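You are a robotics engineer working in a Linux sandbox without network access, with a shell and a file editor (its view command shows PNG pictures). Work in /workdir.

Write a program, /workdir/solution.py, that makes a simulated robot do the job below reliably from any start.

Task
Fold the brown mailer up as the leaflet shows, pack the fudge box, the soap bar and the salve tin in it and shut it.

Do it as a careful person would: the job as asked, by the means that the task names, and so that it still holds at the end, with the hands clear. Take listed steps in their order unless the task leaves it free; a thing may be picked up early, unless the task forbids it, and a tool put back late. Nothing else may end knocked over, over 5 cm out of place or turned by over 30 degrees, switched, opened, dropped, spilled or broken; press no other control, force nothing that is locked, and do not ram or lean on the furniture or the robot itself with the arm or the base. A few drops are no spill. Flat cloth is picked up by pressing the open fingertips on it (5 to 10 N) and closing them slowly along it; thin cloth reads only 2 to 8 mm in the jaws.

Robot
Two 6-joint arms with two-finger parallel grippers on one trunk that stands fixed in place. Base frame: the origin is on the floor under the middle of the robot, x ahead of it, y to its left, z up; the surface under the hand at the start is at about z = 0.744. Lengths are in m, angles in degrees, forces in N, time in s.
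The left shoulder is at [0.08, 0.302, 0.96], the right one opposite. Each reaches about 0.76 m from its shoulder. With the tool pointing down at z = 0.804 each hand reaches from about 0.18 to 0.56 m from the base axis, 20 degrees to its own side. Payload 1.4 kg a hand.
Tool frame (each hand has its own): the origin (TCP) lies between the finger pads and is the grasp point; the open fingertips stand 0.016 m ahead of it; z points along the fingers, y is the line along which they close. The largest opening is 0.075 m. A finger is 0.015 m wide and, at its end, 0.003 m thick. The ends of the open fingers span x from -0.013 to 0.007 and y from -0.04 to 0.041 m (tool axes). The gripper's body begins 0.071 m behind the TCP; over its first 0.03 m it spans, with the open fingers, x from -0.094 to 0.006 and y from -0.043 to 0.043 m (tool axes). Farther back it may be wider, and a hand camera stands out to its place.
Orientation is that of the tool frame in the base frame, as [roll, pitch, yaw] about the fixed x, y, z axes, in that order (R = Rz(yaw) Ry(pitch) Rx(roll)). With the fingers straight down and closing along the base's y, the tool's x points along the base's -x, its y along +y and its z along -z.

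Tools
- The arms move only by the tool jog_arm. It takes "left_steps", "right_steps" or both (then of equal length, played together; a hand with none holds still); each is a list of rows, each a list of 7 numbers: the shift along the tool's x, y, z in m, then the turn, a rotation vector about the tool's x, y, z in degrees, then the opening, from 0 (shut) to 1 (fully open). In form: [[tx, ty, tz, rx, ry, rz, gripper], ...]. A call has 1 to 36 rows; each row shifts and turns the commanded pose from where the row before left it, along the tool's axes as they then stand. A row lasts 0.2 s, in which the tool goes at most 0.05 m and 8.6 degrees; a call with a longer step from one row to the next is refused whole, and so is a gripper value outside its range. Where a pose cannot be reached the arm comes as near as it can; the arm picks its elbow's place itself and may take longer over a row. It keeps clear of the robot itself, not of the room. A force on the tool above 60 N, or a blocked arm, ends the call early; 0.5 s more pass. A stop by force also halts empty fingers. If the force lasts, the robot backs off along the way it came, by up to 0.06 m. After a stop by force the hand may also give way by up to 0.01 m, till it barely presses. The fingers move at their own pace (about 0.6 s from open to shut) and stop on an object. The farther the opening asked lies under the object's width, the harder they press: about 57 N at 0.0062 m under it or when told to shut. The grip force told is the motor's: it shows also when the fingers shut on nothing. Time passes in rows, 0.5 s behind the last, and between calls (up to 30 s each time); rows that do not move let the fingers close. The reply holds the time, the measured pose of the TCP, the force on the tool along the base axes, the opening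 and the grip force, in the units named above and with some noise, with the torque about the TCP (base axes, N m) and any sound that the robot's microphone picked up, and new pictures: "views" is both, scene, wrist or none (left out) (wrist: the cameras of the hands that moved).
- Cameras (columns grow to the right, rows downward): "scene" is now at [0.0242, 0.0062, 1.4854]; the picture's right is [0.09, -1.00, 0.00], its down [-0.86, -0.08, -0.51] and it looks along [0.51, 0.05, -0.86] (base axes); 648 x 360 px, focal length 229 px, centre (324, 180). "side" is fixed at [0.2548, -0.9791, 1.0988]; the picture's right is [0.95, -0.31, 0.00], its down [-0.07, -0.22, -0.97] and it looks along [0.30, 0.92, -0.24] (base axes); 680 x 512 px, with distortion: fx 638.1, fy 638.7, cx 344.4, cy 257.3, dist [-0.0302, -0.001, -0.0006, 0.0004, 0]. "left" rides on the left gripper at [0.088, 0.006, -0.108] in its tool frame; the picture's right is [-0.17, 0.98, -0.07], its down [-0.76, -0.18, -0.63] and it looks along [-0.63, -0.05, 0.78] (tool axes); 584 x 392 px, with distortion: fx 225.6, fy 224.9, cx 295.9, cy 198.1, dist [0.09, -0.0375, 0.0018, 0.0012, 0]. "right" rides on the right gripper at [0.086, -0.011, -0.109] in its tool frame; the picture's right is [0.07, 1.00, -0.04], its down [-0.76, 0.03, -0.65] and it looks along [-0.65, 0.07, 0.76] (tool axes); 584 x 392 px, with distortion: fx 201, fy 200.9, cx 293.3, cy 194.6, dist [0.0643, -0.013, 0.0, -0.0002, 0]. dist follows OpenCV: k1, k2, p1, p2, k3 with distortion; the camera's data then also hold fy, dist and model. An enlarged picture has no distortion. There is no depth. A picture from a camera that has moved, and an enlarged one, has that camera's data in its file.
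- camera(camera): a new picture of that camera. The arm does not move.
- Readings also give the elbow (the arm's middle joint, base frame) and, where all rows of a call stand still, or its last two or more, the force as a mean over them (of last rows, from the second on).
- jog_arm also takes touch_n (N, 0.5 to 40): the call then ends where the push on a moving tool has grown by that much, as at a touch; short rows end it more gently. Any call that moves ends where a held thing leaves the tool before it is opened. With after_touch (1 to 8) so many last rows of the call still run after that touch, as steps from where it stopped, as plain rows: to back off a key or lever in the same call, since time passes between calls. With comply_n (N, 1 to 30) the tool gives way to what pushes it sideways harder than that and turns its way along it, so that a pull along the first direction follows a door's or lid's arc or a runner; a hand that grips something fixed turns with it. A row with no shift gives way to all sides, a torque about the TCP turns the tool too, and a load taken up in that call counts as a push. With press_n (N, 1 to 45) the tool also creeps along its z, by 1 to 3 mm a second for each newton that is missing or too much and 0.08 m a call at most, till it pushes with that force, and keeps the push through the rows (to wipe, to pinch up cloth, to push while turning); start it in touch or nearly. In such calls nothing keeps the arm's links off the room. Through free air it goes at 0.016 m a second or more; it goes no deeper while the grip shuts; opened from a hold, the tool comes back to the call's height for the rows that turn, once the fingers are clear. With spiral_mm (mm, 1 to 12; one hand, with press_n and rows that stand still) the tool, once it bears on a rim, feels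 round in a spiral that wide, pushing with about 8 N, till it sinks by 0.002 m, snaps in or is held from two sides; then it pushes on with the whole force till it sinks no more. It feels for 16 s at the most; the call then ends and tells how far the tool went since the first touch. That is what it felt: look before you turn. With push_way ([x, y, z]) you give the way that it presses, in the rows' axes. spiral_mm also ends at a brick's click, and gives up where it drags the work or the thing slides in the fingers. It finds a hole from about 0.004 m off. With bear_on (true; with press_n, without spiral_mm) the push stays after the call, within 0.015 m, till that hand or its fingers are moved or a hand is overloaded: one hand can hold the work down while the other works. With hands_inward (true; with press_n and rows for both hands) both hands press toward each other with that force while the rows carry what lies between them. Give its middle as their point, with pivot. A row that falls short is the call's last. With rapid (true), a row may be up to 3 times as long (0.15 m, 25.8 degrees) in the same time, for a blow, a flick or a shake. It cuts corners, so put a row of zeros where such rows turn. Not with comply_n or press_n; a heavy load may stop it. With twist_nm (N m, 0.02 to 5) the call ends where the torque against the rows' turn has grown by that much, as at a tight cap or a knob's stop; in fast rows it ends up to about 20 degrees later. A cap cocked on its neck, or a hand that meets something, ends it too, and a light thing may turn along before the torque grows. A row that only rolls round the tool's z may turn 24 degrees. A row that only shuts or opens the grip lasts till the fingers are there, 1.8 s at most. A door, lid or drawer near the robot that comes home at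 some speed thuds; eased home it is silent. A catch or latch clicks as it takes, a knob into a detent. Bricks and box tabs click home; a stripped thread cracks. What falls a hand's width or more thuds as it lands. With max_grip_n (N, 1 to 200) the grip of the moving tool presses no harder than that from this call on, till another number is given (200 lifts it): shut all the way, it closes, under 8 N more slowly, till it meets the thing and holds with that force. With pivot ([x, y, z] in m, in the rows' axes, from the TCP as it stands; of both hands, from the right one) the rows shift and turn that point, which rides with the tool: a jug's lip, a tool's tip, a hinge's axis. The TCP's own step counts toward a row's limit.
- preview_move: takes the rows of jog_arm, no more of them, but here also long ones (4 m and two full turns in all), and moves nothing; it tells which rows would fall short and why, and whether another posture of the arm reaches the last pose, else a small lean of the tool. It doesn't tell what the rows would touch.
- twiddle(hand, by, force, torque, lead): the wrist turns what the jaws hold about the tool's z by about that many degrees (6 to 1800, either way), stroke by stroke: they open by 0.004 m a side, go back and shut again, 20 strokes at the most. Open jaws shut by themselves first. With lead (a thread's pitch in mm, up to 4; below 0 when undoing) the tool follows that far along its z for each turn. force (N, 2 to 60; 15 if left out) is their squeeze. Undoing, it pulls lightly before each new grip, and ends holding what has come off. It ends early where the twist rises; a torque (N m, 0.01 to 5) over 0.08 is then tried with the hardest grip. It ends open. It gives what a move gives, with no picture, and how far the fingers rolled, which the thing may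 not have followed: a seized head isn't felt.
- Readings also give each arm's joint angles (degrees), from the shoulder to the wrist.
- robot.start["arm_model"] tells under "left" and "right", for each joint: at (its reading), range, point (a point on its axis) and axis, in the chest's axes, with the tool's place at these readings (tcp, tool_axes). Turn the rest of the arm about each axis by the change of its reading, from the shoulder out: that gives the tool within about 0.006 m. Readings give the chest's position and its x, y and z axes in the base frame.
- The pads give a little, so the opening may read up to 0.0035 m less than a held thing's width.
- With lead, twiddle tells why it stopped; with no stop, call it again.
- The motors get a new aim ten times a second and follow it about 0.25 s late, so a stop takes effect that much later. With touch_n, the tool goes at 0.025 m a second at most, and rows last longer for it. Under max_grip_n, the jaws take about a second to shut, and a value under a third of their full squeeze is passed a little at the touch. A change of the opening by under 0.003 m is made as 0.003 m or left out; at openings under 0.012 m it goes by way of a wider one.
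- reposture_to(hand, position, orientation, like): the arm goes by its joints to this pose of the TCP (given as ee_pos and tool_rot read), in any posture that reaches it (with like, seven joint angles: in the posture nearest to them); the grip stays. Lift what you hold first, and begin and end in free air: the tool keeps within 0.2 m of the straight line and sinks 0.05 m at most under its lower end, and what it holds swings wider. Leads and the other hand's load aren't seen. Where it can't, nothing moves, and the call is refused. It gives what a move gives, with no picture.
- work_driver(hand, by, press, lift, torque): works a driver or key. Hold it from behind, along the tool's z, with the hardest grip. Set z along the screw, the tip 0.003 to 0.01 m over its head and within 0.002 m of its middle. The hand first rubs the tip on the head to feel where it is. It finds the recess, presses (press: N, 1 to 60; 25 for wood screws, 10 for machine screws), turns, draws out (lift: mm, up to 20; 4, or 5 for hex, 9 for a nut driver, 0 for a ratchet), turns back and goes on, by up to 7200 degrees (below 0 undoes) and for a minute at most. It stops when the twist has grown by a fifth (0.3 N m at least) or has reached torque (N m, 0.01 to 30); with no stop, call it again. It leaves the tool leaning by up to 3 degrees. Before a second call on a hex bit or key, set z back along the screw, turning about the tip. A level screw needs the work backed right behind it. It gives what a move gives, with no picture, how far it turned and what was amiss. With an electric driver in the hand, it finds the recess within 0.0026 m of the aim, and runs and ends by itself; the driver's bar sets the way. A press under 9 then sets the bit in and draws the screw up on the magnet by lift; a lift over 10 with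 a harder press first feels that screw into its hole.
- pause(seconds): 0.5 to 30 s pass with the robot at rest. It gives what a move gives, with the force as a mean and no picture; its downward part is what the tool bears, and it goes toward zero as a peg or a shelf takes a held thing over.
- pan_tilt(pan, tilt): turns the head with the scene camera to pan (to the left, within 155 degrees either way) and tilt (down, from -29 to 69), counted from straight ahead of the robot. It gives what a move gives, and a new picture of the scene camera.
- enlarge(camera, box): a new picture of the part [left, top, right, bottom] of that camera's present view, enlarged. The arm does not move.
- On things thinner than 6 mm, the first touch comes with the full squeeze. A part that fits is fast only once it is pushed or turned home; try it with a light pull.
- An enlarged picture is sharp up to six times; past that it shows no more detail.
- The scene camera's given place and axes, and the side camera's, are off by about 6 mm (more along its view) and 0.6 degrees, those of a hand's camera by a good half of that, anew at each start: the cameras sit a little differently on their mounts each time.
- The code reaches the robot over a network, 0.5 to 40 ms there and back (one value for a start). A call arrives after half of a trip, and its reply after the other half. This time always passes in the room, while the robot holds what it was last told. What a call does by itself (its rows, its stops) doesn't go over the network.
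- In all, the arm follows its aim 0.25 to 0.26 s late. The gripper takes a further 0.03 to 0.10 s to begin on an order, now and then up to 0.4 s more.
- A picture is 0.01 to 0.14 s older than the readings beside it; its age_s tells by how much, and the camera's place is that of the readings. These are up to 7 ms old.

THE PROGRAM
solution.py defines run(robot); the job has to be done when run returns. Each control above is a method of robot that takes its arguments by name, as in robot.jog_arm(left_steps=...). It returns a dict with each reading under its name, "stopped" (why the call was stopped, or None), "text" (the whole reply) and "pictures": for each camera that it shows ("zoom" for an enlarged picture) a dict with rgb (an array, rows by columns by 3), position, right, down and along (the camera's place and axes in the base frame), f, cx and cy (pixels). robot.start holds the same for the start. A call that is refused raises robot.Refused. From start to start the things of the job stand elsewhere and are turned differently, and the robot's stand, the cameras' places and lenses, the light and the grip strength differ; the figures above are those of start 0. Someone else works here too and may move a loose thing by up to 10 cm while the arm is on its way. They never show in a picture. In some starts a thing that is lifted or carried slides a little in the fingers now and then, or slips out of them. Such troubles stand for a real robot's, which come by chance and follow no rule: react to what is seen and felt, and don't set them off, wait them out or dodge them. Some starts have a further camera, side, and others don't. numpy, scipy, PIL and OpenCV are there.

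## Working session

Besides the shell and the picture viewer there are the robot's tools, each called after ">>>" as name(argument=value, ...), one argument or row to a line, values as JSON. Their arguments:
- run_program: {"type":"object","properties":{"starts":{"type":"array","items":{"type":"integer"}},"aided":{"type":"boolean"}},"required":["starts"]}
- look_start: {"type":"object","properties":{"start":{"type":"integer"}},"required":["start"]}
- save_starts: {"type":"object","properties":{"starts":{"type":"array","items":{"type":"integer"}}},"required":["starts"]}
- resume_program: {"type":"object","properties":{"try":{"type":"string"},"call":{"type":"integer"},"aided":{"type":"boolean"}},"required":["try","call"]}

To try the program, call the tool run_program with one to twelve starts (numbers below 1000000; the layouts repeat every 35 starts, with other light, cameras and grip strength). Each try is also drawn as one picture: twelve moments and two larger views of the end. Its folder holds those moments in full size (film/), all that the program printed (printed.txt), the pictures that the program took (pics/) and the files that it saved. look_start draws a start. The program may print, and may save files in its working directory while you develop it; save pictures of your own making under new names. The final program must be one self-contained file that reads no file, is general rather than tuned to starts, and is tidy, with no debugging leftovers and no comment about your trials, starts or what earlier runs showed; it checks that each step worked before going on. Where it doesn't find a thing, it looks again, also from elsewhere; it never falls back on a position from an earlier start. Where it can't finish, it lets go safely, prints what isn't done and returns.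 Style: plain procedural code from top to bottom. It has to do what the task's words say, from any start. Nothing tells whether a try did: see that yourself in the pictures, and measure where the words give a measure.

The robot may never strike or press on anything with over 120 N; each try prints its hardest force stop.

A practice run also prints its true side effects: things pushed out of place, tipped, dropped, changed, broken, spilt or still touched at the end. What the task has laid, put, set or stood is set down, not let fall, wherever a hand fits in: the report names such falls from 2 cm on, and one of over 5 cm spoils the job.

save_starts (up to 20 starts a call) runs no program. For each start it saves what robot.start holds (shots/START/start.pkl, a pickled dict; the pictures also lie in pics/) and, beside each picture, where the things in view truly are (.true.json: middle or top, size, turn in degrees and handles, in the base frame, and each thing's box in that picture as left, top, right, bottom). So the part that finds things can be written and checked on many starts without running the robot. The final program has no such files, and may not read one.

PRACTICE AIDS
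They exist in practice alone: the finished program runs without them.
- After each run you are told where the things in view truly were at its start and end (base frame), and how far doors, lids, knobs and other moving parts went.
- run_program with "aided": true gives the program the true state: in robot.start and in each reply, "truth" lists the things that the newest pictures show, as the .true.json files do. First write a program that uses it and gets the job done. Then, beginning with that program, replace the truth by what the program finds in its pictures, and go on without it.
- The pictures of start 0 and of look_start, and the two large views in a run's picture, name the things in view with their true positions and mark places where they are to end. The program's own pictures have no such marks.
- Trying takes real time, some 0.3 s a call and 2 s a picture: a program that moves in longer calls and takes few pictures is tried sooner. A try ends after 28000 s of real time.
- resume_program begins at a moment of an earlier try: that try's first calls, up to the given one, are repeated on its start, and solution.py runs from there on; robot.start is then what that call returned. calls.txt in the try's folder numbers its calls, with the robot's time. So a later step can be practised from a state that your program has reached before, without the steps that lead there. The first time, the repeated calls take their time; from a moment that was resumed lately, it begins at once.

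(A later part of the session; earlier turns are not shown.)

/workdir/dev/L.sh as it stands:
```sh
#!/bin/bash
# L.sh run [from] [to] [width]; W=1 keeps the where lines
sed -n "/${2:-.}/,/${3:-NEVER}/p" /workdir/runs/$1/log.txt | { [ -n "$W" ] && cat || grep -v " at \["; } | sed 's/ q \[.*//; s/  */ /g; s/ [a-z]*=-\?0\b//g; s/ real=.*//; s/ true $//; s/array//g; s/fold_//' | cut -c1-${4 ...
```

```bash
cd /workdir && dev/L.sh 109_start27 "SAVED back" | head -9; W=1 dev/L.sh 109_start28 "SAVED back" | head -90
```

```text
SAVED back at call 181 t=284
shift_mailer 190 t=297 moved -1,2,1.7 t=18 lbe=20 low=2 rbe=27 rw=-1 | err 0.7,-0.8,0.1 true lbe=-38
slide 197 t=306 moved -6,6,2.0 fw=93 | err -0.2,-0.5,-0.1 true lbe=-38
slide 201 t=310 moved 5,-4,-1.3 fw=92 lw=6 | err -0.2,0.1,0.1 true l=-4 lbe=-38
 rbe=-38 bw=93 fw=90
set_ears 211 t=326 moved 0,0,-0.0 bw=94 rbe=48 | err -0.3,0.2,0.2 true l=-4 lbe=-38
 rbe=-38 bw=93 fw=90
set_ears 221 t=342 moved 0,0,-0.0 bw=95 lw=11 rbe=56 | err -0.3,0.2,0.2 true l=-4 lbe=-38
 rbe=-38 bw=93 fw=90
SAVED back at call 241 t=347
shift_mailer 250 t=360 moved 3,-6,0.7 bw=92 lbe=-40 low=1 | err -0.6,-0.1,0.3
slide 257 t=369 moved -0,-2,0.0 fw=92 | err -1.0,1.0,-0.2
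 rbe=153 bw=84 fw=92
set_ears 267 t=386 moved -0,-1,0.0 bw=84 rbe=89 | err -1.6,0.0,-0.2 true lfe=-41
 bw=84 rfe=162 fw=92
set_ears 277 t=406 moved -1,1,0.8 bw=84 rfe=95 | err -1.8,-0.2,-0.0 true lfe=-41
release 284 t=412 moved 1,0,-0.0 | err -0.2,-0.1,0.1
slide 291 t=420 moved 0,-2,-0.0 fw=90 | err 0.4,0.3,0.0
 bw=83 lbe=156 fw=91
set_ears 301 t=437 moved -0,-1,-0.0 bw=83 lbe=92 | err 0.1,0.0,-0.1
 bw=83 fw=91 lfe=159
set_ears 311 t=457 moved 2,3,-0.8 bw=83 lfe=92 rwt=-6 | err 1.1,0.4,0.4 true
release 318 t=463 moved -1,-1,0.2 | err 0.2,0.1,0.1 true rfe=94
SAVED ears at call 320 t=465
slide 326 t=471 moved 0,-1,-0.0 fw=91 | err -0.0,0.1,-0.3 true rfe=94
right_back_wall 332 t=479 moved 0,-1,-0.0 bw=89 | err -0.0,-0.4,-0.3 true rfe=94
337 61 61 left at [-196. -34.7 63.2] err [ 3.6 -3.7 -1.3] F [ 4.2 -1.4 -4.8] gap 74.8
 lbe=90 lfe=92 lwt=3 liw=25
raise_side 346 t=499 moved -1,1,-0.3 low=84 lwt=26 liw=17 | err -2.0,-0.2,-0.2 true lwt=9 liw=38 rfe=94
348 left at [-78.4 -5.8 24.2] err [ 0.9 -2.8 1.7] F [-1.1 1.7 0.5] gap 30.4
 bw=88 l=-3 lbe=90 fw=91 lfe=90 low=90 lwt=27 liw=134
352 left at [-97.5 -5.1 28.9] err [-4.2 -2.1 4.4] F [ 3.4 2.2 -4.2] gap 16.8
 bw=89 l=-3 lbe=90 fw=91 lfe=90 low=90 lwt=51 liw=126
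356 left at [-96.9 -7.1 25.6] err [-2.6 -4.1 -0.9] F [ 6.8 5.5 -11.6] gap 16.8
 bw=89 l=-3 lbe=90 fw=91 lfe=90 low=90 lwt=65 liw=115
360 NOTE ['stopped in row 6 (left hand): the held thing left the tool; the commanded pose is now the measured one'] stopped in row 6 (left hand): the held thing left the 
364 NOTE ['heard: click, click'] None
364 left at [-96.4 -6.3 21.4] err [-2.1 -3.3 -5.1] F [ 6.1 4.1 -8.6] gap 18.0
 bw=89 l=-3 lbe=90 fw=91 lfe=90 low=90 lwt=80 liw=100
release 374 t=527 moved 1,3,-0.0 | err -0.9,0.5,-0.2 true lwt=78 liw=101 rfe=93
 lbe=90 lfe=90 low=90 lwt=78 liw=101
380 left at [-88.2 -8.5 62.1] err [ 1.8 -5.5 -6.4] F [ -0.5 -0.1 -19.8] gap 0.0
 bw=89 l=-3 lbe=90 fw=91 lfe=90 low=90 lwt=84 liw=96
sides 387 t=537 moved 0,1,-0.0 | err -0.9,0.5,-0.2 true lwt=83 liw=96 rfe=93
slide 394 t=545 moved -0,1,0.2 fw=90 | err -1.6,0.1,0.1 true lwt=83 liw=96
399 61 65 right at [189.6 -36.8 60.2] err [-10. -5.8 -4.3] F [-2.5 -2.6 0. ] gap 74.4
 rbe=88 rwt=10 riw=7 rfe=93
raise_side 408 t=564 moved -0,0,0.3 row=88 rwt=20 riw=15 | err -1.1,-0.1,-0.1 true lwt=83 liw=96
410 right at [76.7 -4.2 24.4] err [-2.6 -1.2 1.9] F [ 1.7 1.7 -2.4] gap 31.6
 rbe=90 bw=89 l=-3 row=89 rwt=97 riw=65 rfe=90 fw=91 lwt=83
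414 right at [94.9 -2.7 29.1] err [1.6 0.3 4.6] F [-3.9 2. -5.2] gap 14.8
 rbe=90 bw=89 l=-3 row=90 rwt=69 riw=111 rfe=90 fw=91 lwt=83
418 NOTE ['heard: click, click'] None
418 right at [96.9 -5.1 25.8] err [ 2.6 -2.1 -0.7] F [ -5.9 5.8 -11.2] gap 18.0
 rbe=90 bw=89 l=-3 row=90 rwt=86 riw=94 rfe=90 fw=91 lwt=83
release 428 t=583 moved -1,3,0.8 | err -0.5,1.0,0.1 true lwt=83 liw=96 rwt=85 riw=94
 rbe=90 row=90 rwt=85 riw=94 rfe=90
434 right at [89.5 -6.5 61.1] err [-0.5 -3.5 -7.4] F [ -0.2 -0.1 -20.4] gap 0.0
 rbe=90 bw=89 l=-3 row=90 rwt=89 riw=91 rfe=90 fw=91 lwt=83
sides 441 t=594 moved 0,1,0.3 | err -0.3,0.3,0.2 true lwt=83 liw=96
SAVED box at call 443 t=595
447 t=598 see fudge box ('fudge box', ([416., 428.]), 81, ([87., 40.]), 4.8)
pack_goods 449 t=598 moved -1,0,0.0 | err 0.7,0.7,-88.2
453 t=608 see fudge box ('fudge box', ([417., 431.]), 80, ([85., 40.]), 7.4)
456 t=613 pick fudge box ('left', 39.2)
put_in 459 t=614 moved -21,2,5.3 | err -0.2,0.4,0.1 true lwt=83 liw=96
461 left at [-34.4 1.3 32.4] err [-3.4 -2.3 -3.5] F [-1.2 0. -2.1] gap 39.2
 bw=90 l=-4 rwt=88 lbe=90 fw=91 lfe=90 low=90 lwt=83 liw=96
466 t=622 set True [404. 52.]
pack_goods 472 t=627 moved 0,0,0.0 | err -0.3,0.3,0.2 true lwt=83 liw=96
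 goods [('fudge', [-31, 1, 13], 90, 0), ('soap', [-382, 182, 9], 152, 0), ('salve', [661, -33, 9], -68, 0)]
478 t=630 see soap bar ('soap bar', ([550., 417.]), 69, ([63., 41.]), 4.5)
pack_goods 480 t=630 moved 0,0,0.0 | err -0.0,0.7,-82.9
484 t=640 see soap bar ('soap bar', ([552., 422.]), 69, ([62., 40.]), 3.2)
487 t=645 pick soap bar ('left', 42.0)
put_in 492 t=647 moved -15,-75,44.0 fw=94 bw=98 l=-8 t=4 lw=-24 rw=124 | err -3.4,-1.4,0.1 true fw=91 bw=90 l=-2 lw=2 rw=-1
494 left at [34.6 4.5 40.3] err [3.6 0.9 4.3] F [ 0.6 -0.4 -2. ] gap 42.0
 bw=91 l=8 rwt=88 lw=2 lbe=90 fw=91 lfe=90 low=90 lwt=83 liw=97
499 t=658 set True [358. 2.]
pack_goods 509 t=663 moved -632,-0,0.0 | err -271.5,708.2,-55.1 true fw=91 l=1 t=22 lwt=83 rw=-2
FAILED packed 510 t=663 RuntimeError('the mailer is not as it should be') ['pack_goods:74', 'observe:100', 'observe:113']
Trouble in packing the goods: the mailer is not as it should be
run 523 t=673 moved 0,0,0.0 fw=94 bw=98 l=-8 t=4 lfe=90 lbe=90 low=90 lwt=90 liw=90 lw=-24 rfe=90 rbe=90 row=90 rwt=90 riw=90 rw=124 | err -272.8,707.8,-55.0 true lwt=83
Trouble in packing the goods: the mailer is not as it should be
530 NOTE ['right hand out of reach, approached as far as the arm can: row 2 (row 2: joint 4 at its end (1 is at the shoulder); short by 0.013 m and 1.0 degrees)'] None
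532 NOTE ['left hand out of reach, approached as far as the arm can: row 2 (row 2: joint 4 at its end (1 is at the shoulder); short by 0.031 m and 6.0 degrees)'] None
Trouble in drawing back: an arm fell short
run 539 t=684 moved 0,0,0.0 fw=94 bw=98 l=-8 t=4 lfe=90 lbe=90 low=90 lwt=90 liw=90 lw=-24 rfe=90 rbe=90 row=90 rwt=90 riw=90 rw=124 | err -458.4,604.4,-38.9
Trouble in packing the goods: the mailer is not as it should be
Not done: packing the goods, folding the lid's wings, shutting the lid.
```

```bash
cd /workdir && wc -l src/*.py dev/hook.py && cat solution.py
```

```text
  302 src/a_base.py
  294 src/b_model.py
  113 src/b_observe.py
  145 src/c_items.py
  279 src/d_lay.py
  259 src/e_walls.py
  151 src/f_sides.py
   75 src/g_pack.py
  122 src/h_lid.py
   61 src/i_run.py
  144 dev/hook.py
 1945 total
exec(open('/workdir/dev/hook.py').read())
def run(robot):
    flow(robot)
```

```bash
cd /workdir && cat src/a_base.py src/b_model.py
```

```text
"""Fold the brown mailer, pack the fudge box, the soap bar and the salve tin in it, and shut it.

Poses are 4 x 4 matrices in metres. Places on the mailer are given in millimetres in its own frame: the origin
lies on the table under the middle of its floor, y points to the lid and z up.
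"""
import re

import cv2
import numpy as np
from scipy.optimize import least_squares
from scipy.spatial.transform import Rotation

X, Y, Z = np.eye(3)
HANDS = ('left', 'right')
SIDE = {'left': 1.0, 'right': -1.0}
OTHER = {'left': 'right', 'right': 'left'}
state = {}


# ---------------------------------------------------------------- geometry

def mm(*values):
    return np.array(values, float) / 1000


def unit(v):
    v = np.asarray(v, float)
    return v / np.linalg.norm(v, axis=-1, keepdims=True)


def sin(degrees):
    return np.sin(np.radians(degrees))


def cos(degrees):
    return np.cos(np.radians(degrees))


def wrap(degrees):
    return (degrees + 180) % 360 - 180


def heading(v):
    return np.degrees(np.arctan2(v[1], v[0]))


def turn(axis, degrees):
    return cv2.Rodrigues(unit(axis) * np.radians(degrees))[0]


def pose(place=(0, 0, 0), axes=np.eye(3)):
    T = np.eye(4)
    T[:3, :3], T[:3, 3] = axes, place
    return T


def nudge(v):
    """The pose made of a shift and a rotation vector."""
    return pose(v[:3], cv2.Rodrigues(np.array(v[3:], float))[0])


def inverse(T):
    return pose(-T[:3, :3].T @ T[:3, 3], T[:3, :3].T)


def carry(T, points):
    return np.asarray(points, float) @ T[:3, :3].T + T[:3, 3]


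def about(point, axis, degrees):
    R = turn(axis, degrees)
    return pose(point - R @ point, R)


def axes(z, x=None, y=None):
    """Axes with the given z, and x or y as near as may be to the given one."""
    z = unit(z)
    x = np.cross(y, z) if x is None else np.asarray(x, float)
    x = unit(x - z * (z @ x))
    return np.c_[x, np.cross(z, x), z]


def offset(A, B):
    """The shift and the rotation vector that lead from pose A to pose B."""
    return B[:3, 3] - A[:3, 3], Rotation.from_matrix(B[:3, :3] @ A[:3, :3].T).as_rotvec()


def between(A, B, share):
    shift, spin = offset(A, B)
    return pose(A[:3, 3] + share * shift, cv2.Rodrigues(share * spin)[0] @ A[:3, :3])


def require(condition, trouble):
    if not condition:
        raise RuntimeError(trouble)


# ---------------------------------------------------------------- the arms

LOWEST = np.array([-148, -88, 20, -88, 2, -118.0])
HIGHEST = np.array([173, 118, 175, 88, 178, 118.0])
STIFFNESS = np.array([80, 80, 80, 10, 10, 10.0])    # of the joints' servos, N m / rad
FLEX = 0.08                                         # what the links give, as a share of what the servos give
STICTION = np.array([0.2, 0.4, 0.3, 0.27, 0.23, 0.24])
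TIP = mm(-3, 0, 16)
HAND_CORNERS = mm(*[(x, s * y, z) for s in (-1, 1) for x, y, z in (
    (-10, 40, 16), (4, 40, 16), (-100, 45, -46), (-94, 48, -87), (6, 48, -57), (108, 25, -115), (80, 25, -92))])


def links(hand, q):
    """The frames of the six joints and of the tool."""
    s = SIDE[hand]
    T, frames = np.eye(4), []
    for place, axis, angle in (((0.06, 0.3 * s, 0.96), Z, -s * q[0]), ((0.02, 0, 0), Y, q[1]),
                               ((0, 0, 0.264), Y, q[2] - 90), ((0.245, 0, 0.06), Y, q[3] - 90),
                               ((0, 0, -0.074), X, s * (q[4] - 90)), ((0, 0, 0), Z, s * q[5]),
                               ((-0.044, 0, -0.1663), Y, 180)):
        T = T @ pose(place, turn(axis, angle))
        frames.append(T)
    return frames


def joint_angles(hand, T):
    """The joint angles of an ideal arm for a tool pose; a pose that is too far gives a straight elbow."""
    s = SIDE[hand]
    x, z = T[:3, 0], T[:3, 2]
    wrist = T[:3, 3] - 0.1663 * z - 0.044 * x - (0.06, 0.3 * s, 0.96)
    out = unit(wrist * (1, 1, 0))
    across = np.cross(Z, out)
    link = unit(z - across * (across @ z))
    end = wrist - 0.074 * link - 0.02 * out
    upper, fore = 0.264, np.hypot(0.245, 0.06)
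    bend = np.arccos(np.clip((end @ end - upper ** 2 - fore ** 2) / (2 * upper * fore), -1, 1))
    shoulder = np.arctan2(end @ out, end[2]) - np.arctan2(fore * np.sin(bend), upper + fore * np.cos(bend))
    elbow = bend + np.arctan2(0.06, 0.245)
    pitch = np.arctan2(link @ out, link[2]) - shoulder - elbow
    unrolled = np.cross(across, link)
    roll = -s * np.arctan2(np.cross(unrolled, x) @ z, unrolled @ x)
    return wrap(np.degrees([-s * np.arctan2(out[1], out[0]), shoulder, elbow, pitch,
                            np.pi / 2 + s * np.arcsin(across @ z), roll]))


def torques(hand, frames, point, force):
    """The joint torques that a force at a point on the hand makes."""
    s = SIDE[hand]
    spindles = [F[:3, :3] @ a for F, a in zip(frames, (-s * Z, Y, Y, Y, s * X, s * Z))]
    levers = [point - F[:3, 3] for F in frames[:6]]
    return (np.cross(levers, force) * spindles).sum(1)


def sag(hand, q):
    frames = links(hand, q)
    return FLEX * np.degrees(torques(hand, frames, carry(frames[5], mm(0, 0, -25)), -14 * Z) / STIFFNESS)


def true_pose(hand, q, arm):
    """Where the tool is when the joints read q, given the arm's calibration."""
    return arm['base'] @ links(hand, q + arm['zeros'] + sag(hand, q))[-1]


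def true_angles(hand, T):
    return joint_angles(hand, inverse(state[hand]['base']) @ T)


def leeway(hand, T):
    """The room that a tool pose leaves: degrees to the nearest joint limit, or mm to the robot's own stand."""
    q = true_angles(hand, T) - state[hand]['zeros']
    frames = links(hand, q)
    balls = np.r_[carry(frames[-1], mm((0, 0, 0), (88, 0, -108), (-44, 0, -75), (-44, 0, -166))), [frames[3][:3, 3]]]
    clear = 1000 * np.linalg.norm(np.maximum(balls[:, ::2] - (0.145, 0.92), 0), axis=1) - (35, 38, 62, 55, 35)
    return min((q - LOWEST).min(), (HIGHEST - q).min(), clear.min())


def read_pose(hand):
    reply = state['reply']
    return pose(reply[hand + '_ee_pos'], Rotation.from_euler('xyz', reply[hand + '_tool_rot'], True).as_matrix())


def tool_pose(hand):
    return true_pose(hand, joint_angles(hand, read_pose(hand)), state[hand])


def opening(hand):
    return state['reply'][hand + '_opening']


def tool_at(point, R, part=TIP):
    """The tool pose with axes R that puts a part of the hand on a point."""
    return pose(point - R @ part, R)


# ---------------------------------------------------------------- moving

def call(name, **arguments):
    reply = getattr(state['robot'], name)(**arguments)
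    if 'left_ee_pos' in reply:
        state['reply'] = reply
        state['clicks'] += sum(line.count('click') for line in reply['text'].splitlines() if line.startswith('heard'))
    return reply


def stop(T, gap=None, force=(0, 0, 0), part=TIP):
    """A point of a path: the tool pose, the opening in mm, and the force that a part of the hand exerts there."""
    return {'pose': T, 'gap': gap, 'force': np.array(force, float), 'part': part}


def next_row(hand, aim):
    """The jog row to an aim. It leads the soft joints by what their friction and the wanted force take."""
    arm = state[hand]
    q = true_angles(hand, aim['pose'])
    arm['lead'] = np.clip(arm['lead'] + 2 * (q - true_angles(hand, arm['aim']['pose'])), -STICTION, STICTION)
    frames = links(hand, q)
    load = torques(hand, frames, carry(frames[-1], aim['part']), aim['force'])
    q = q - arm['zeros'] - sag(hand, q) + arm['lead'] + (1 + FLEX) * np.degrees(load / STIFFNESS)
    order = links(hand, np.clip(q, LOWEST + 0.5, HIGHEST - 0.5))[-1]
    shift, spin = offset(np.eye(4), inverse(arm['order']) @ order)
    arm['order'], arm['aim'] = order, aim
    return [float(v) for v in (*shift, *np.degrees(spin), np.clip(aim['gap'] / 75, 0, 1))]


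def settle(hand):
    """Order an arm to stay where it is, so that the pose from which its next rows count is known."""
    for _ in range(4):
        reply = state['reply']
        state[hand].update(order=read_pose(hand), aim=stop(tool_pose(hand), 1000 * opening(hand)), lead=np.zeros(6))
        try:
            call('reposture_to', hand=hand, position=reply[hand + '_ee_pos'], orientation=reply[hand + '_tool_rot'],
                 like=reply[hand + '_joint angles'])
            return
        except state['robot'].Refused:
            away = [*read_pose(hand)[:3, :3].T @ mm(10, 10 * SIDE[hand], 10), 0, 0, 0, np.clip(opening(hand) / 0.075, 0, 1)]
            call('jog_arm', **{hand + '_steps': [[float(v) for v in away]]})


def move(paths, speed=0.2, spin=40, wait=0, **options):
    """Take one or both hands through their stops, in step. Returns False if the robot ended the move early."""
    aims = {hand: [state[hand]['aim']] for hand in paths}
    for hand, (aim,) in aims.items():
        if not aim['force'].any():
            state[hand]['lead'] += 2 * (true_angles(hand, aim['pose']) - true_angles(hand, tool_pose(hand)))
    for i in range(max(len(path) for path in paths.values())):
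        legs = {hand: (aims[hand][-1], path[min(i, len(path) - 1)]) for hand, path in paths.items()}
        seconds = 0.2
        for a, b in legs.values():
            far, wide = np.linalg.norm(offset(a['pose'], b['pose']), axis=1)
            seconds = max(seconds, far / speed, np.degrees(wide) / spin, np.linalg.norm(b['force'] - a['force']) / 30)
        count = int(np.ceil(seconds / 0.2 - 0.05))
        for hand, (a, b) in legs.items():
            gap = a['gap'] if b['gap'] is None else b['gap']
            for u in np.arange(1, count + 1) / count:
                aims[hand].append(stop(between(a['pose'], b['pose'], u), a['gap'] + u * (gap - a['gap']),
                                       a['force'] + u * (b['force'] - a['force']),
                                       a['part'] if a['force'].any() and not b['force'].any() else b['part']))
    aims = {hand: path[1:] + path[-1:] * round(wait / 0.2) for hand, path in aims.items()}
    while len(aims[next(iter(aims))]):
        rows = {hand + '_steps': [next_row(hand, aim) for aim in path[:36]] for hand, path in aims.items()}
        steps = np.concatenate(list(rows.values()))
        rapid = np.linalg.norm(steps[:, :3], axis=1).max() > 0.049 or np.linalg.norm(steps[:, 3:6], axis=1).max() > 8.5
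        reply = call('jog_arm', **rows, **options, **({'rapid': True} if rapid else {}))
        done = 36
        for hand in paths:
            if reply['stopped'] or hand + ' hand out of reach' in reply['text']:
                settle(hand)
        require(all(float(far) < 0.03 for far in re.findall(r'short by ([\d.]+) m', reply['text'])), 'an arm fell short')
        if reply['stopped']:
            flap_gave = re.search(r'row (\d+).*held thing left', reply['stopped'])
            require(flap_gave, 'an arm was stopped on its way')
            if state['carrying']:
                return False
            done = int(flap_gave.group(1))
        aims = {hand: path[done:] or path[-1:] * bool(reply['stopped']) for hand, path in aims.items()}
    return True


def set_gap(hand, gap, **options):
    """Open or shut a hand where it is, and wait till the fingers are there."""
    move({hand: [dict(state[hand]['aim'], gap=value) for value in (None, gap, gap)]}, **options)


def swing(hand, T, floor, gap=None, start=None):
    """Stops along the joints' direct way to a pose, raised where the hand would come below a height."""
    start = state[hand]['aim']['pose'] if start is None else start
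    a, b = true_angles(hand, start), true_angles(hand, T)
    path = []
    for u in np.linspace(0, 1, 2 + int(np.abs(b - a).max() / 14))[1:-1]:
        P = state[hand]['base'] @ links(hand, a + u * (b - a))[-1]
        path.append(stop(pose(Z * max(0, floor - carry(P, HAND_CORNERS)[:, 2].min())) @ P, gap))
    return path + [stop(T, gap)]


def park():
    """Both arms swing out of the scene camera's view."""
    move({hand: swing(hand, state[hand]['base'] @ links(hand, [-65, 5, 85, 75, 90, 0])[-1], 0.9, 75)
          for hand in HANDS}, speed=0.5, spin=100)


def take_over(robot):
    state.clear()
    state.update(robot=robot, reply=robot.start, carrying=None, clicks=0, goods={}, packed=[], locked=[])
    for hand in HANDS:
        state[hand] = {'base': np.eye(4), 'zeros': np.zeros(6), 'mount': np.eye(4)}
        settle(hand)


# ---------------------------------------------------------------- the mailer

CARD = 0.003
ACROSS = {'left': -1.0, 'right': 1.0}
ALONG = {'front': -1.0, 'back': 1.0}


def cut_panels():
    """The die-cut: for each panel its parent, a point of its crease, the way it points and its outline."""
    def both(half):
        return half + [(-x, y) for x, y in half[::-1]]

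    panels = {
        'floor': (None, (0, 0), Y, both([(98.3, -59), (98.3, 59)])),
        'front wall': ('floor', (0, -59), -Y, both([(95.3, -123.6), (95.3, -59)])),
        'back wall': ('floor', (0, 59), Y, both([(95.3, 59), (95.3, 124)])),
        'lid': ('back wall', (0, 124), Y, both([(87.3, 124), (87.3, 238.6)])),
        'tuck': ('lid', (0, 238.6), Y, both([(82.5, 238.6), (82.5, 277.6), (79.6, 286.4), (72.2, 293.8), (63.4, 296.7)])),
    }
    for side, s in ACROSS.items():
        ear = [(95.3, 62.3), (146, 62.3), (150, 66.3), (150, 106), (125, 119.5), (95.3, 121.7)]
        for name, parent, crease, outline in (
                ('front ear', 'front wall', 95.3, [(x, -y) for x, y in ear[::-1]]),
                ('back ear', 'back wall', 95.3, ear),
                ('outer wall', 'floor', 98.3, [(98.3, -60.3), (163.3, -60.3), (163.3, 60.3), (98.3, 60.3)]),
                ('wall top', side + ' outer wall', 163.3, [(163.3, -56), (170.2, -56), (170.2, 56), (163.3, 56)]),
                ('inner wall', side + ' wall top', 170.2, [(170.2, -55.7), (233, -53), (233, 53), (170.2, 55.7)]),
                ('front tab', side + ' inner wall', 233, [(233, -41.5), (236, -41.5), (236, -20.5), (233, -20.5)]),
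                ('back tab', side + ' inner wall', 233, [(233, 20.5), (236, 20.5), (236, 41.5), (233, 41.5)]),
                ('wing', 'lid', 87.3, [(87.3, 126.5), (95, 128), (105, 132), (115, 139), (125, 149), (135, 162),
                                       (143, 175), (143, 211.5), (87.3, 231.3)])):
            panels[side + ' ' + name] = (parent, (s * crease, 0), s * X, [(s * x, y) for x, y in outline][::int(s)])
    return {name: {'parent': parent, 'crease': mm(*crease, 1.5), 'axis': np.cross(way, Z),
                   'outline': mm(*[(x, y, 1.5) for x, y in outline])}
            for name, (parent, crease, way, outline) in panels.items()}


PANELS = cut_panels()


def within(name, points, margin=0.0):
    """Which points of the flat blank's plane lie in a panel."""
    corners = PANELS[name]['outline']
    outward = unit(np.cross(np.roll(corners, -1, 0) - corners, Z))
    return (points @ outward.T - (corners * outward).sum(1) < margin).all(-1)


def cut_edges():
    """Points along the cut edges of the flat blank, their outward directions and their panels."""
    points, outward, owners = [], [], []
    for name, panel in PANELS.items():
        for a, b in zip(panel['outline'], np.roll(panel['outline'], -1, 0)):
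            count = int(np.linalg.norm(b - a) / 0.005)
            points += [a + (b - a) * (i + 0.5) / count for i in range(count)]
            outward += [unit(np.cross(b - a, Z))] * count
            owners += [name] * count
    points, outward, owners = np.array(points), np.array(outward), np.array(owners)
    crease = np.any([within(name, points + 0.001 * outward) for name in PANELS], 0)
    notch = np.linalg.norm(points - mm(0, -123.6, 1.5), axis=1) < 0.012
    return points[~crease & ~notch], outward[~crease & ~notch], owners[~crease & ~notch]


EDGE_POINTS, EDGE_OUTWARD, EDGE_OWNERS = cut_edges()


def panel_poses(place, folds):
    """For each panel, the pose that carries it from the flat blank to where it is now."""
    poses = {None: place}
    for name, panel in PANELS.items():
        poses[name] = poses[panel['parent']]
        if folds.get(name):
            poses[name] = poses[name] @ about(panel['crease'], panel['axis'], folds[name])
    return poses


# ---------------------------------------------------------------- seeing

def camera_pose(picture):
    return pose(picture['position'], axes(picture['along'], x=picture['right']))


def pixels(picture, camera, points):
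    seen = carry(inverse(camera), points)
    x, y = seen[..., 0] / np.maximum(seen[..., 2], 0.001), seen[..., 1] / np.maximum(seen[..., 2], 0.001)
    if picture.get('dist') is not None:
        k1, k2, p1, p2, k3 = picture['dist']
        x, y = np.clip(x, -5, 5), np.clip(y, -5, 5)
        r = np.minimum(x * x + y * y, 3)
        x, y = x * k + 2 * p1 * x * y + p2 * (r + 2 * x * x), y * k + p1 * (r + 2 * y * y) + 2 * p2 * x * y
    return np.stack([picture['f'] * x + picture['cx'], picture.get('fy', picture['f']) * y + picture['cy']], -1)


def balanced(rgb):
    """A picture with so much of its colour cast taken off that its bluest part, the table, is plainly blue."""
    small = cv2.resize(rgb, (80, 50), interpolation=cv2.INTER_AREA).reshape(-1, 3) + 4.0
    small = small[small[:, 2] >= np.percentile(small[:, 2], 20)]
    bluest = np.percentile(np.log(small[:, 0] / small[:, 2]), 8)
    return (rgb * np.exp((bluest - np.clip(bluest, -0.55, -0.36)) * np.array([-0.4, 0, 0.6]))).astype(np.float32)


def colours_at(picture, places):
    if 'balanced' not in picture:
        picture['balanced'] = balanced(picture['rgb'])
    return cv2.remap(picture['balanced'], places.astype(np.float32), None, cv2.INTER_LINEAR)


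def warmth(rgb):
    """Above 0 on the brown card, below 0 on the blue table."""
    return (rgb[..., 0] - rgb[..., 2]) / (rgb[..., 0] + rgb[..., 2] + 10)


def table_grid(cell):
    x, y = np.meshgrid(np.arange(0, 1.1, cell), np.arange(-0.9, 0.9, cell), indexing='ij')
    return np.stack([x, y, np.full(x.shape, state['table'])], -1)


def scene_picture():
    state['scene'] = call('camera', camera='scene')['pictures']['scene']
    return state['scene'], camera_pose(state['scene']) @ state['head']


def close_up(point, radius):
    """An enlarged scene picture of the ball round a point, and its camera's true pose."""
    scene = state['scene']
    camera = camera_pose(scene) @ state['head']
    size = np.array(scene['rgb'].shape[1::-1])
    half = size * np.clip(scene['f'] * radius / carry(inverse(camera), point)[2] / size[1], 1 / 12, 1 / 2)
    middle = np.clip(pixels(scene, camera, point), half, size - half)
    box = [int(round(v)) for v in (*(middle - half), *(middle + half))]
    picture = call('enlarge', camera='scene', box=box)['pictures']['zoom']
    return picture, camera @ inverse(camera_pose(scene)) @ camera_pose(picture)


def spot_blank(picture, camera):
    """The flat blank's rough pose, by sliding its shape over a view from above; None if it isn't there."""
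    grid = table_grid(0.005)
    view = np.clip(warmth(colours_at(picture, pixels(picture, camera, grid))), -0.15, 0.2)
    x, y = np.meshgrid(np.arange(-56, 57) * 0.005, np.arange(-56, 57) * 0.005, indexing='ij')
    flat = np.stack([x, y + 0.06, 0 * x], -1)
    shape = np.any([within(name, flat, 0.001) for name in PANELS], 0).astype(np.float32)
    rim = shape - 0.7 * cv2.erode(shape, np.ones((11, 11)))
    ring = cv2.dilate(shape, np.ones((11, 11))) - shape
    best, found = 0.15, None
    for yaw in range(0, 360, 3):
        stencil = cv2.warpAffine(rim / rim.sum() - ring / ring.sum(), cv2.getRotationMatrix2D((56, 56), yaw, 1), x.shape)
        score = cv2.filter2D(view, -1, stencil, borderType=cv2.BORDER_CONSTANT)
        if score.max() > best:
            best = score.max()
            found = pose(grid[np.unravel_index(score.argmax(), score.shape)], turn(Z, yaw)) @ pose(mm(0, -60, 0))
    return found


def blank_outline(picture, camera, place, reach):
    """Points of the flat blank's outline, the way across it in the picture, and where card meets table there."""
    free = ~np.any([within(name, EDGE_POINTS + 0.008 * EDGE_OUTWARD) for name in PANELS], 0)
    points, outward = EDGE_POINTS[free], EDGE_OUTWARD[free]
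    camera = inverse(place) @ camera
    points[:, 2] = np.where(((camera[:3, 3] - points) * outward).sum(1) > 0, 0, CARD)
    start = pixels(picture, camera, points)
    across = unit(pixels(picture, camera, points + 0.001 * np.cross(Z, outward)) - start + 1e-9) @ [[0, 1], [-1, 0]]
    steps = np.arange(-reach - 4, reach + 4.1, 0.5)
    rgb = colours_at(picture, start[:, None] + steps[:, None] * across[:, None])
    means = np.lib.stride_tricks.sliding_window_view(warmth(rgb), 8, 1).mean(2)
    inner, outer = means[:, :-8], means[:, 8:]
    score = np.where((inner > 0.05) & (outer < -0.05), inner - outer, 0)
    good = (score.max(1) > 0) & (unit(points - camera[:3, 3]) @ camera[:3, 2] > cos(54))
    first = score.argmax(1)
    ramp = np.take_along_axis(rgb[..., 0] - rgb[..., 2], first[:, None] + np.arange(16), 1)
    high, low = ramp[:, :3].mean(1, keepdims=True), ramp[:, -3:].mean(1, keepdims=True)
    shift = steps[first + 3] - 0.25 + 0.5 * np.clip((ramp[:, 3:-3] - low) / np.maximum(high - low, 1), 0, 1).sum(1)
    return points[good], across[good], (start + shift[:, None] * across)[good]


def fit_outline(picture, poses, count, reaches):
    """Fit the numbers from which poses() makes the camera's and the flat blank's pose; None if they won't fit."""
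    values = np.zeros(count)
    for reach in reaches:
        points, across, found = blank_outline(picture, *poses(values), reach)
        if len(points) < 50:
            return None

        def misses(v):
            camera, place = poses(v)
            return np.r_[((pixels(picture, camera, carry(place, points)) - found) * across).sum(1), 5 * v]

        fit = least_squares(misses, values, loss='soft_l1', f_scale=max(0.4, reach / 10), x_scale=0.02)
        values = fit.x
    return poses(values) if np.median(np.abs(fit.fun)) < 0.6 else None


def locate_blank():
    """Find the flat blank with the scene camera."""
    for _ in range(3):
        rough = spot_blank(*scene_picture())
        if rough is not None:
            picture, camera = close_up(carry(rough, mm(0, 60, 0)), 0.26)
            fit = fit_outline(picture, lambda v: (camera, rough @ nudge([v[0], v[1], 0, 0, 0, v[2]])), 3, (14, 6, 3))
            if fit is not None:
                state['mailer'] = fit[1]
                return
    require(False, 'the flat mailer cannot be found')


def survey():
    """Find the blank, and from its known shape the table's height and how the scene camera truly sits."""
    state.update(table=0.744, head=np.eye(4), folds=dict.fromkeys(PANELS, 0.0))
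    for pan in (0, 20, -20):
        state['scene'] = call('pan_tilt', pan=pan, tilt=60)['pictures']['scene']
        rough = spot_blank(state['scene'], camera_pose(state['scene']))
        if rough is None:
            continue
        picture, told = close_up(carry(rough, mm(0, 60, 0)), 0.26)
        fit = fit_outline(picture, lambda v: (told, rough @ nudge(v)), 6, (16, 8, 3, 3))
        if fit is not None:
            level = pose(fit[1][:3, 3], axes(Z, x=fit[1][:3, 0]))
            head = camera_pose(state['scene'])
            state.update(mailer=level, table=level[2, 3], head=inverse(head) @ level @ inverse(fit[1]) @ head)
            return
    require(False, 'the flat mailer cannot be found')


# ---------------------------------------------------------------- calibrating the arms on the flat blank

def viewpoints(hand, count):
    """Tool poses that show the blank to the hand camera and differ as much as may be, in a short round."""
    random, poses = np.random.default_rng(0), []
    middle = carry(state['mailer'], mm(0, 60, 0))
    for _ in range(1500):
        pointing = (random.uniform(-0.5, 1.2), -SIDE[hand] * random.uniform(-0.5, 1.4), -1)
        spot = (random.uniform(0.3, 0.52), SIDE[hand] * random.uniform(-0.08, 0.24), 0)
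        T = tool_at(spot, axes(pointing, x=(*random.normal(size=2), 0)))
        T[2, 3] += state['table'] + random.uniform(0.08, 0.14) - carry(T, HAND_CORNERS)[:, 2].min()
        lens, sight = carry(T, mm(90, 0, -110)), T[:3, :3] @ unit((-0.35, 0, 0.9))
        if min(lens[0], carry(T, mm(-44, 0, -160))[0]) > 0.24 and sight[2] < -0.55 and leeway(hand, T) > 8:
            poses.append((np.linalg.norm(lens + sight * (middle[2] - lens[2]) / sight[2] - middle), T))
    poses = [T for _, T in sorted(poses, key=lambda entry: entry[0])[:100]]
    angles = np.array([true_angles(hand, T) * (2, 2, 2, 1, 1, 0.6) for T in poses])
    apart = np.linalg.norm(angles[:, None] - angles, axis=2)
    chosen = [int(angles[:, 5].argmin())]
    while len(chosen) < count:
        chosen.append(int(apart[chosen].min(0).argmax()))
    tour = [chosen.pop(0)]
    while chosen:
        tour.append(chosen.pop(apart[tour[-1], chosen].argmin()))
    return [poses[i] for i in tour]


def fit_arm(hand, sightings):
    """The errors of an arm's base, joint zeros and camera mount that explain where its camera was seen to be."""
    spread = np.array([0.012, 0.008, 0.008] + [0.012] * 3 + [0.1, 1, 1, 3, 2, 3] + [0.003, 0.003, 0.005] + [0.005] * 3)
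    foot = pose((0.06, 0.3 * SIDE[hand], 0.96))

    def arm(v):
        v = v * spread
        return {'base': foot @ nudge(v[:6]) @ inverse(foot), 'zeros': v[6:12], 'mount': nudge(v[12:])}

    def misses(v):
        guess = arm(v)
        gaps = [offset(true_pose(hand, q, guess), camera @ inverse(mount @ guess['mount']))
                for q, mount, camera in sightings]
        return np.r_[(np.array(gaps) / [[0.0006], [0.0025]]).ravel(), v]

    fit = least_squares(misses, least_squares(misses, np.zeros(18), ftol=1e-3).x, loss='soft_l1', f_scale=2, ftol=1e-3)
    require(np.median(np.abs(fit.fun)) < 2.5, f'the {hand} arm cannot be calibrated')
    return arm(fit.x)


def hand_camera(hand):
    """The hand camera's picture in the last reply, and that camera's true pose."""
    picture = state['reply']['pictures'][hand]
    return picture, tool_pose(hand) @ inverse(read_pose(hand)) @ camera_pose(picture) @ state[hand]['mount']


def calibrate(hand):
    """Look at the blank from many sides, and learn from that where the arm truly is."""
    for _ in range(3):
        place, sightings = state['mailer'], []
        for T in viewpoints(hand, 12):
            move({hand: swing(hand, T, state['table'] + 0.08)}, speed=0.4, spin=100, wait=0.4, views='wrist')
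            picture = state['reply']['pictures'][hand]
            told = camera_pose(picture)
            fit = fit_outline(picture, lambda v: (told @ nudge(v), place), 6, (45, 30, 15, 6, 3, 3))
            if fit is not None:
                sightings.append((joint_angles(hand, read_pose(hand)), inverse(read_pose(hand)) @ told, fit[0]))
        park()
        locate_blank()
        if len(sightings) >= 7 and np.linalg.norm(offset(place, state['mailer'])[0]) < 0.002:
            state[hand].update(fit_arm(hand, sightings))
            state[hand]['aim'] = stop(true_pose(hand, joint_angles(hand, state[hand]['order']), state[hand]), 75)
            return
    require(False, f'the {hand} arm cannot be calibrated')
```

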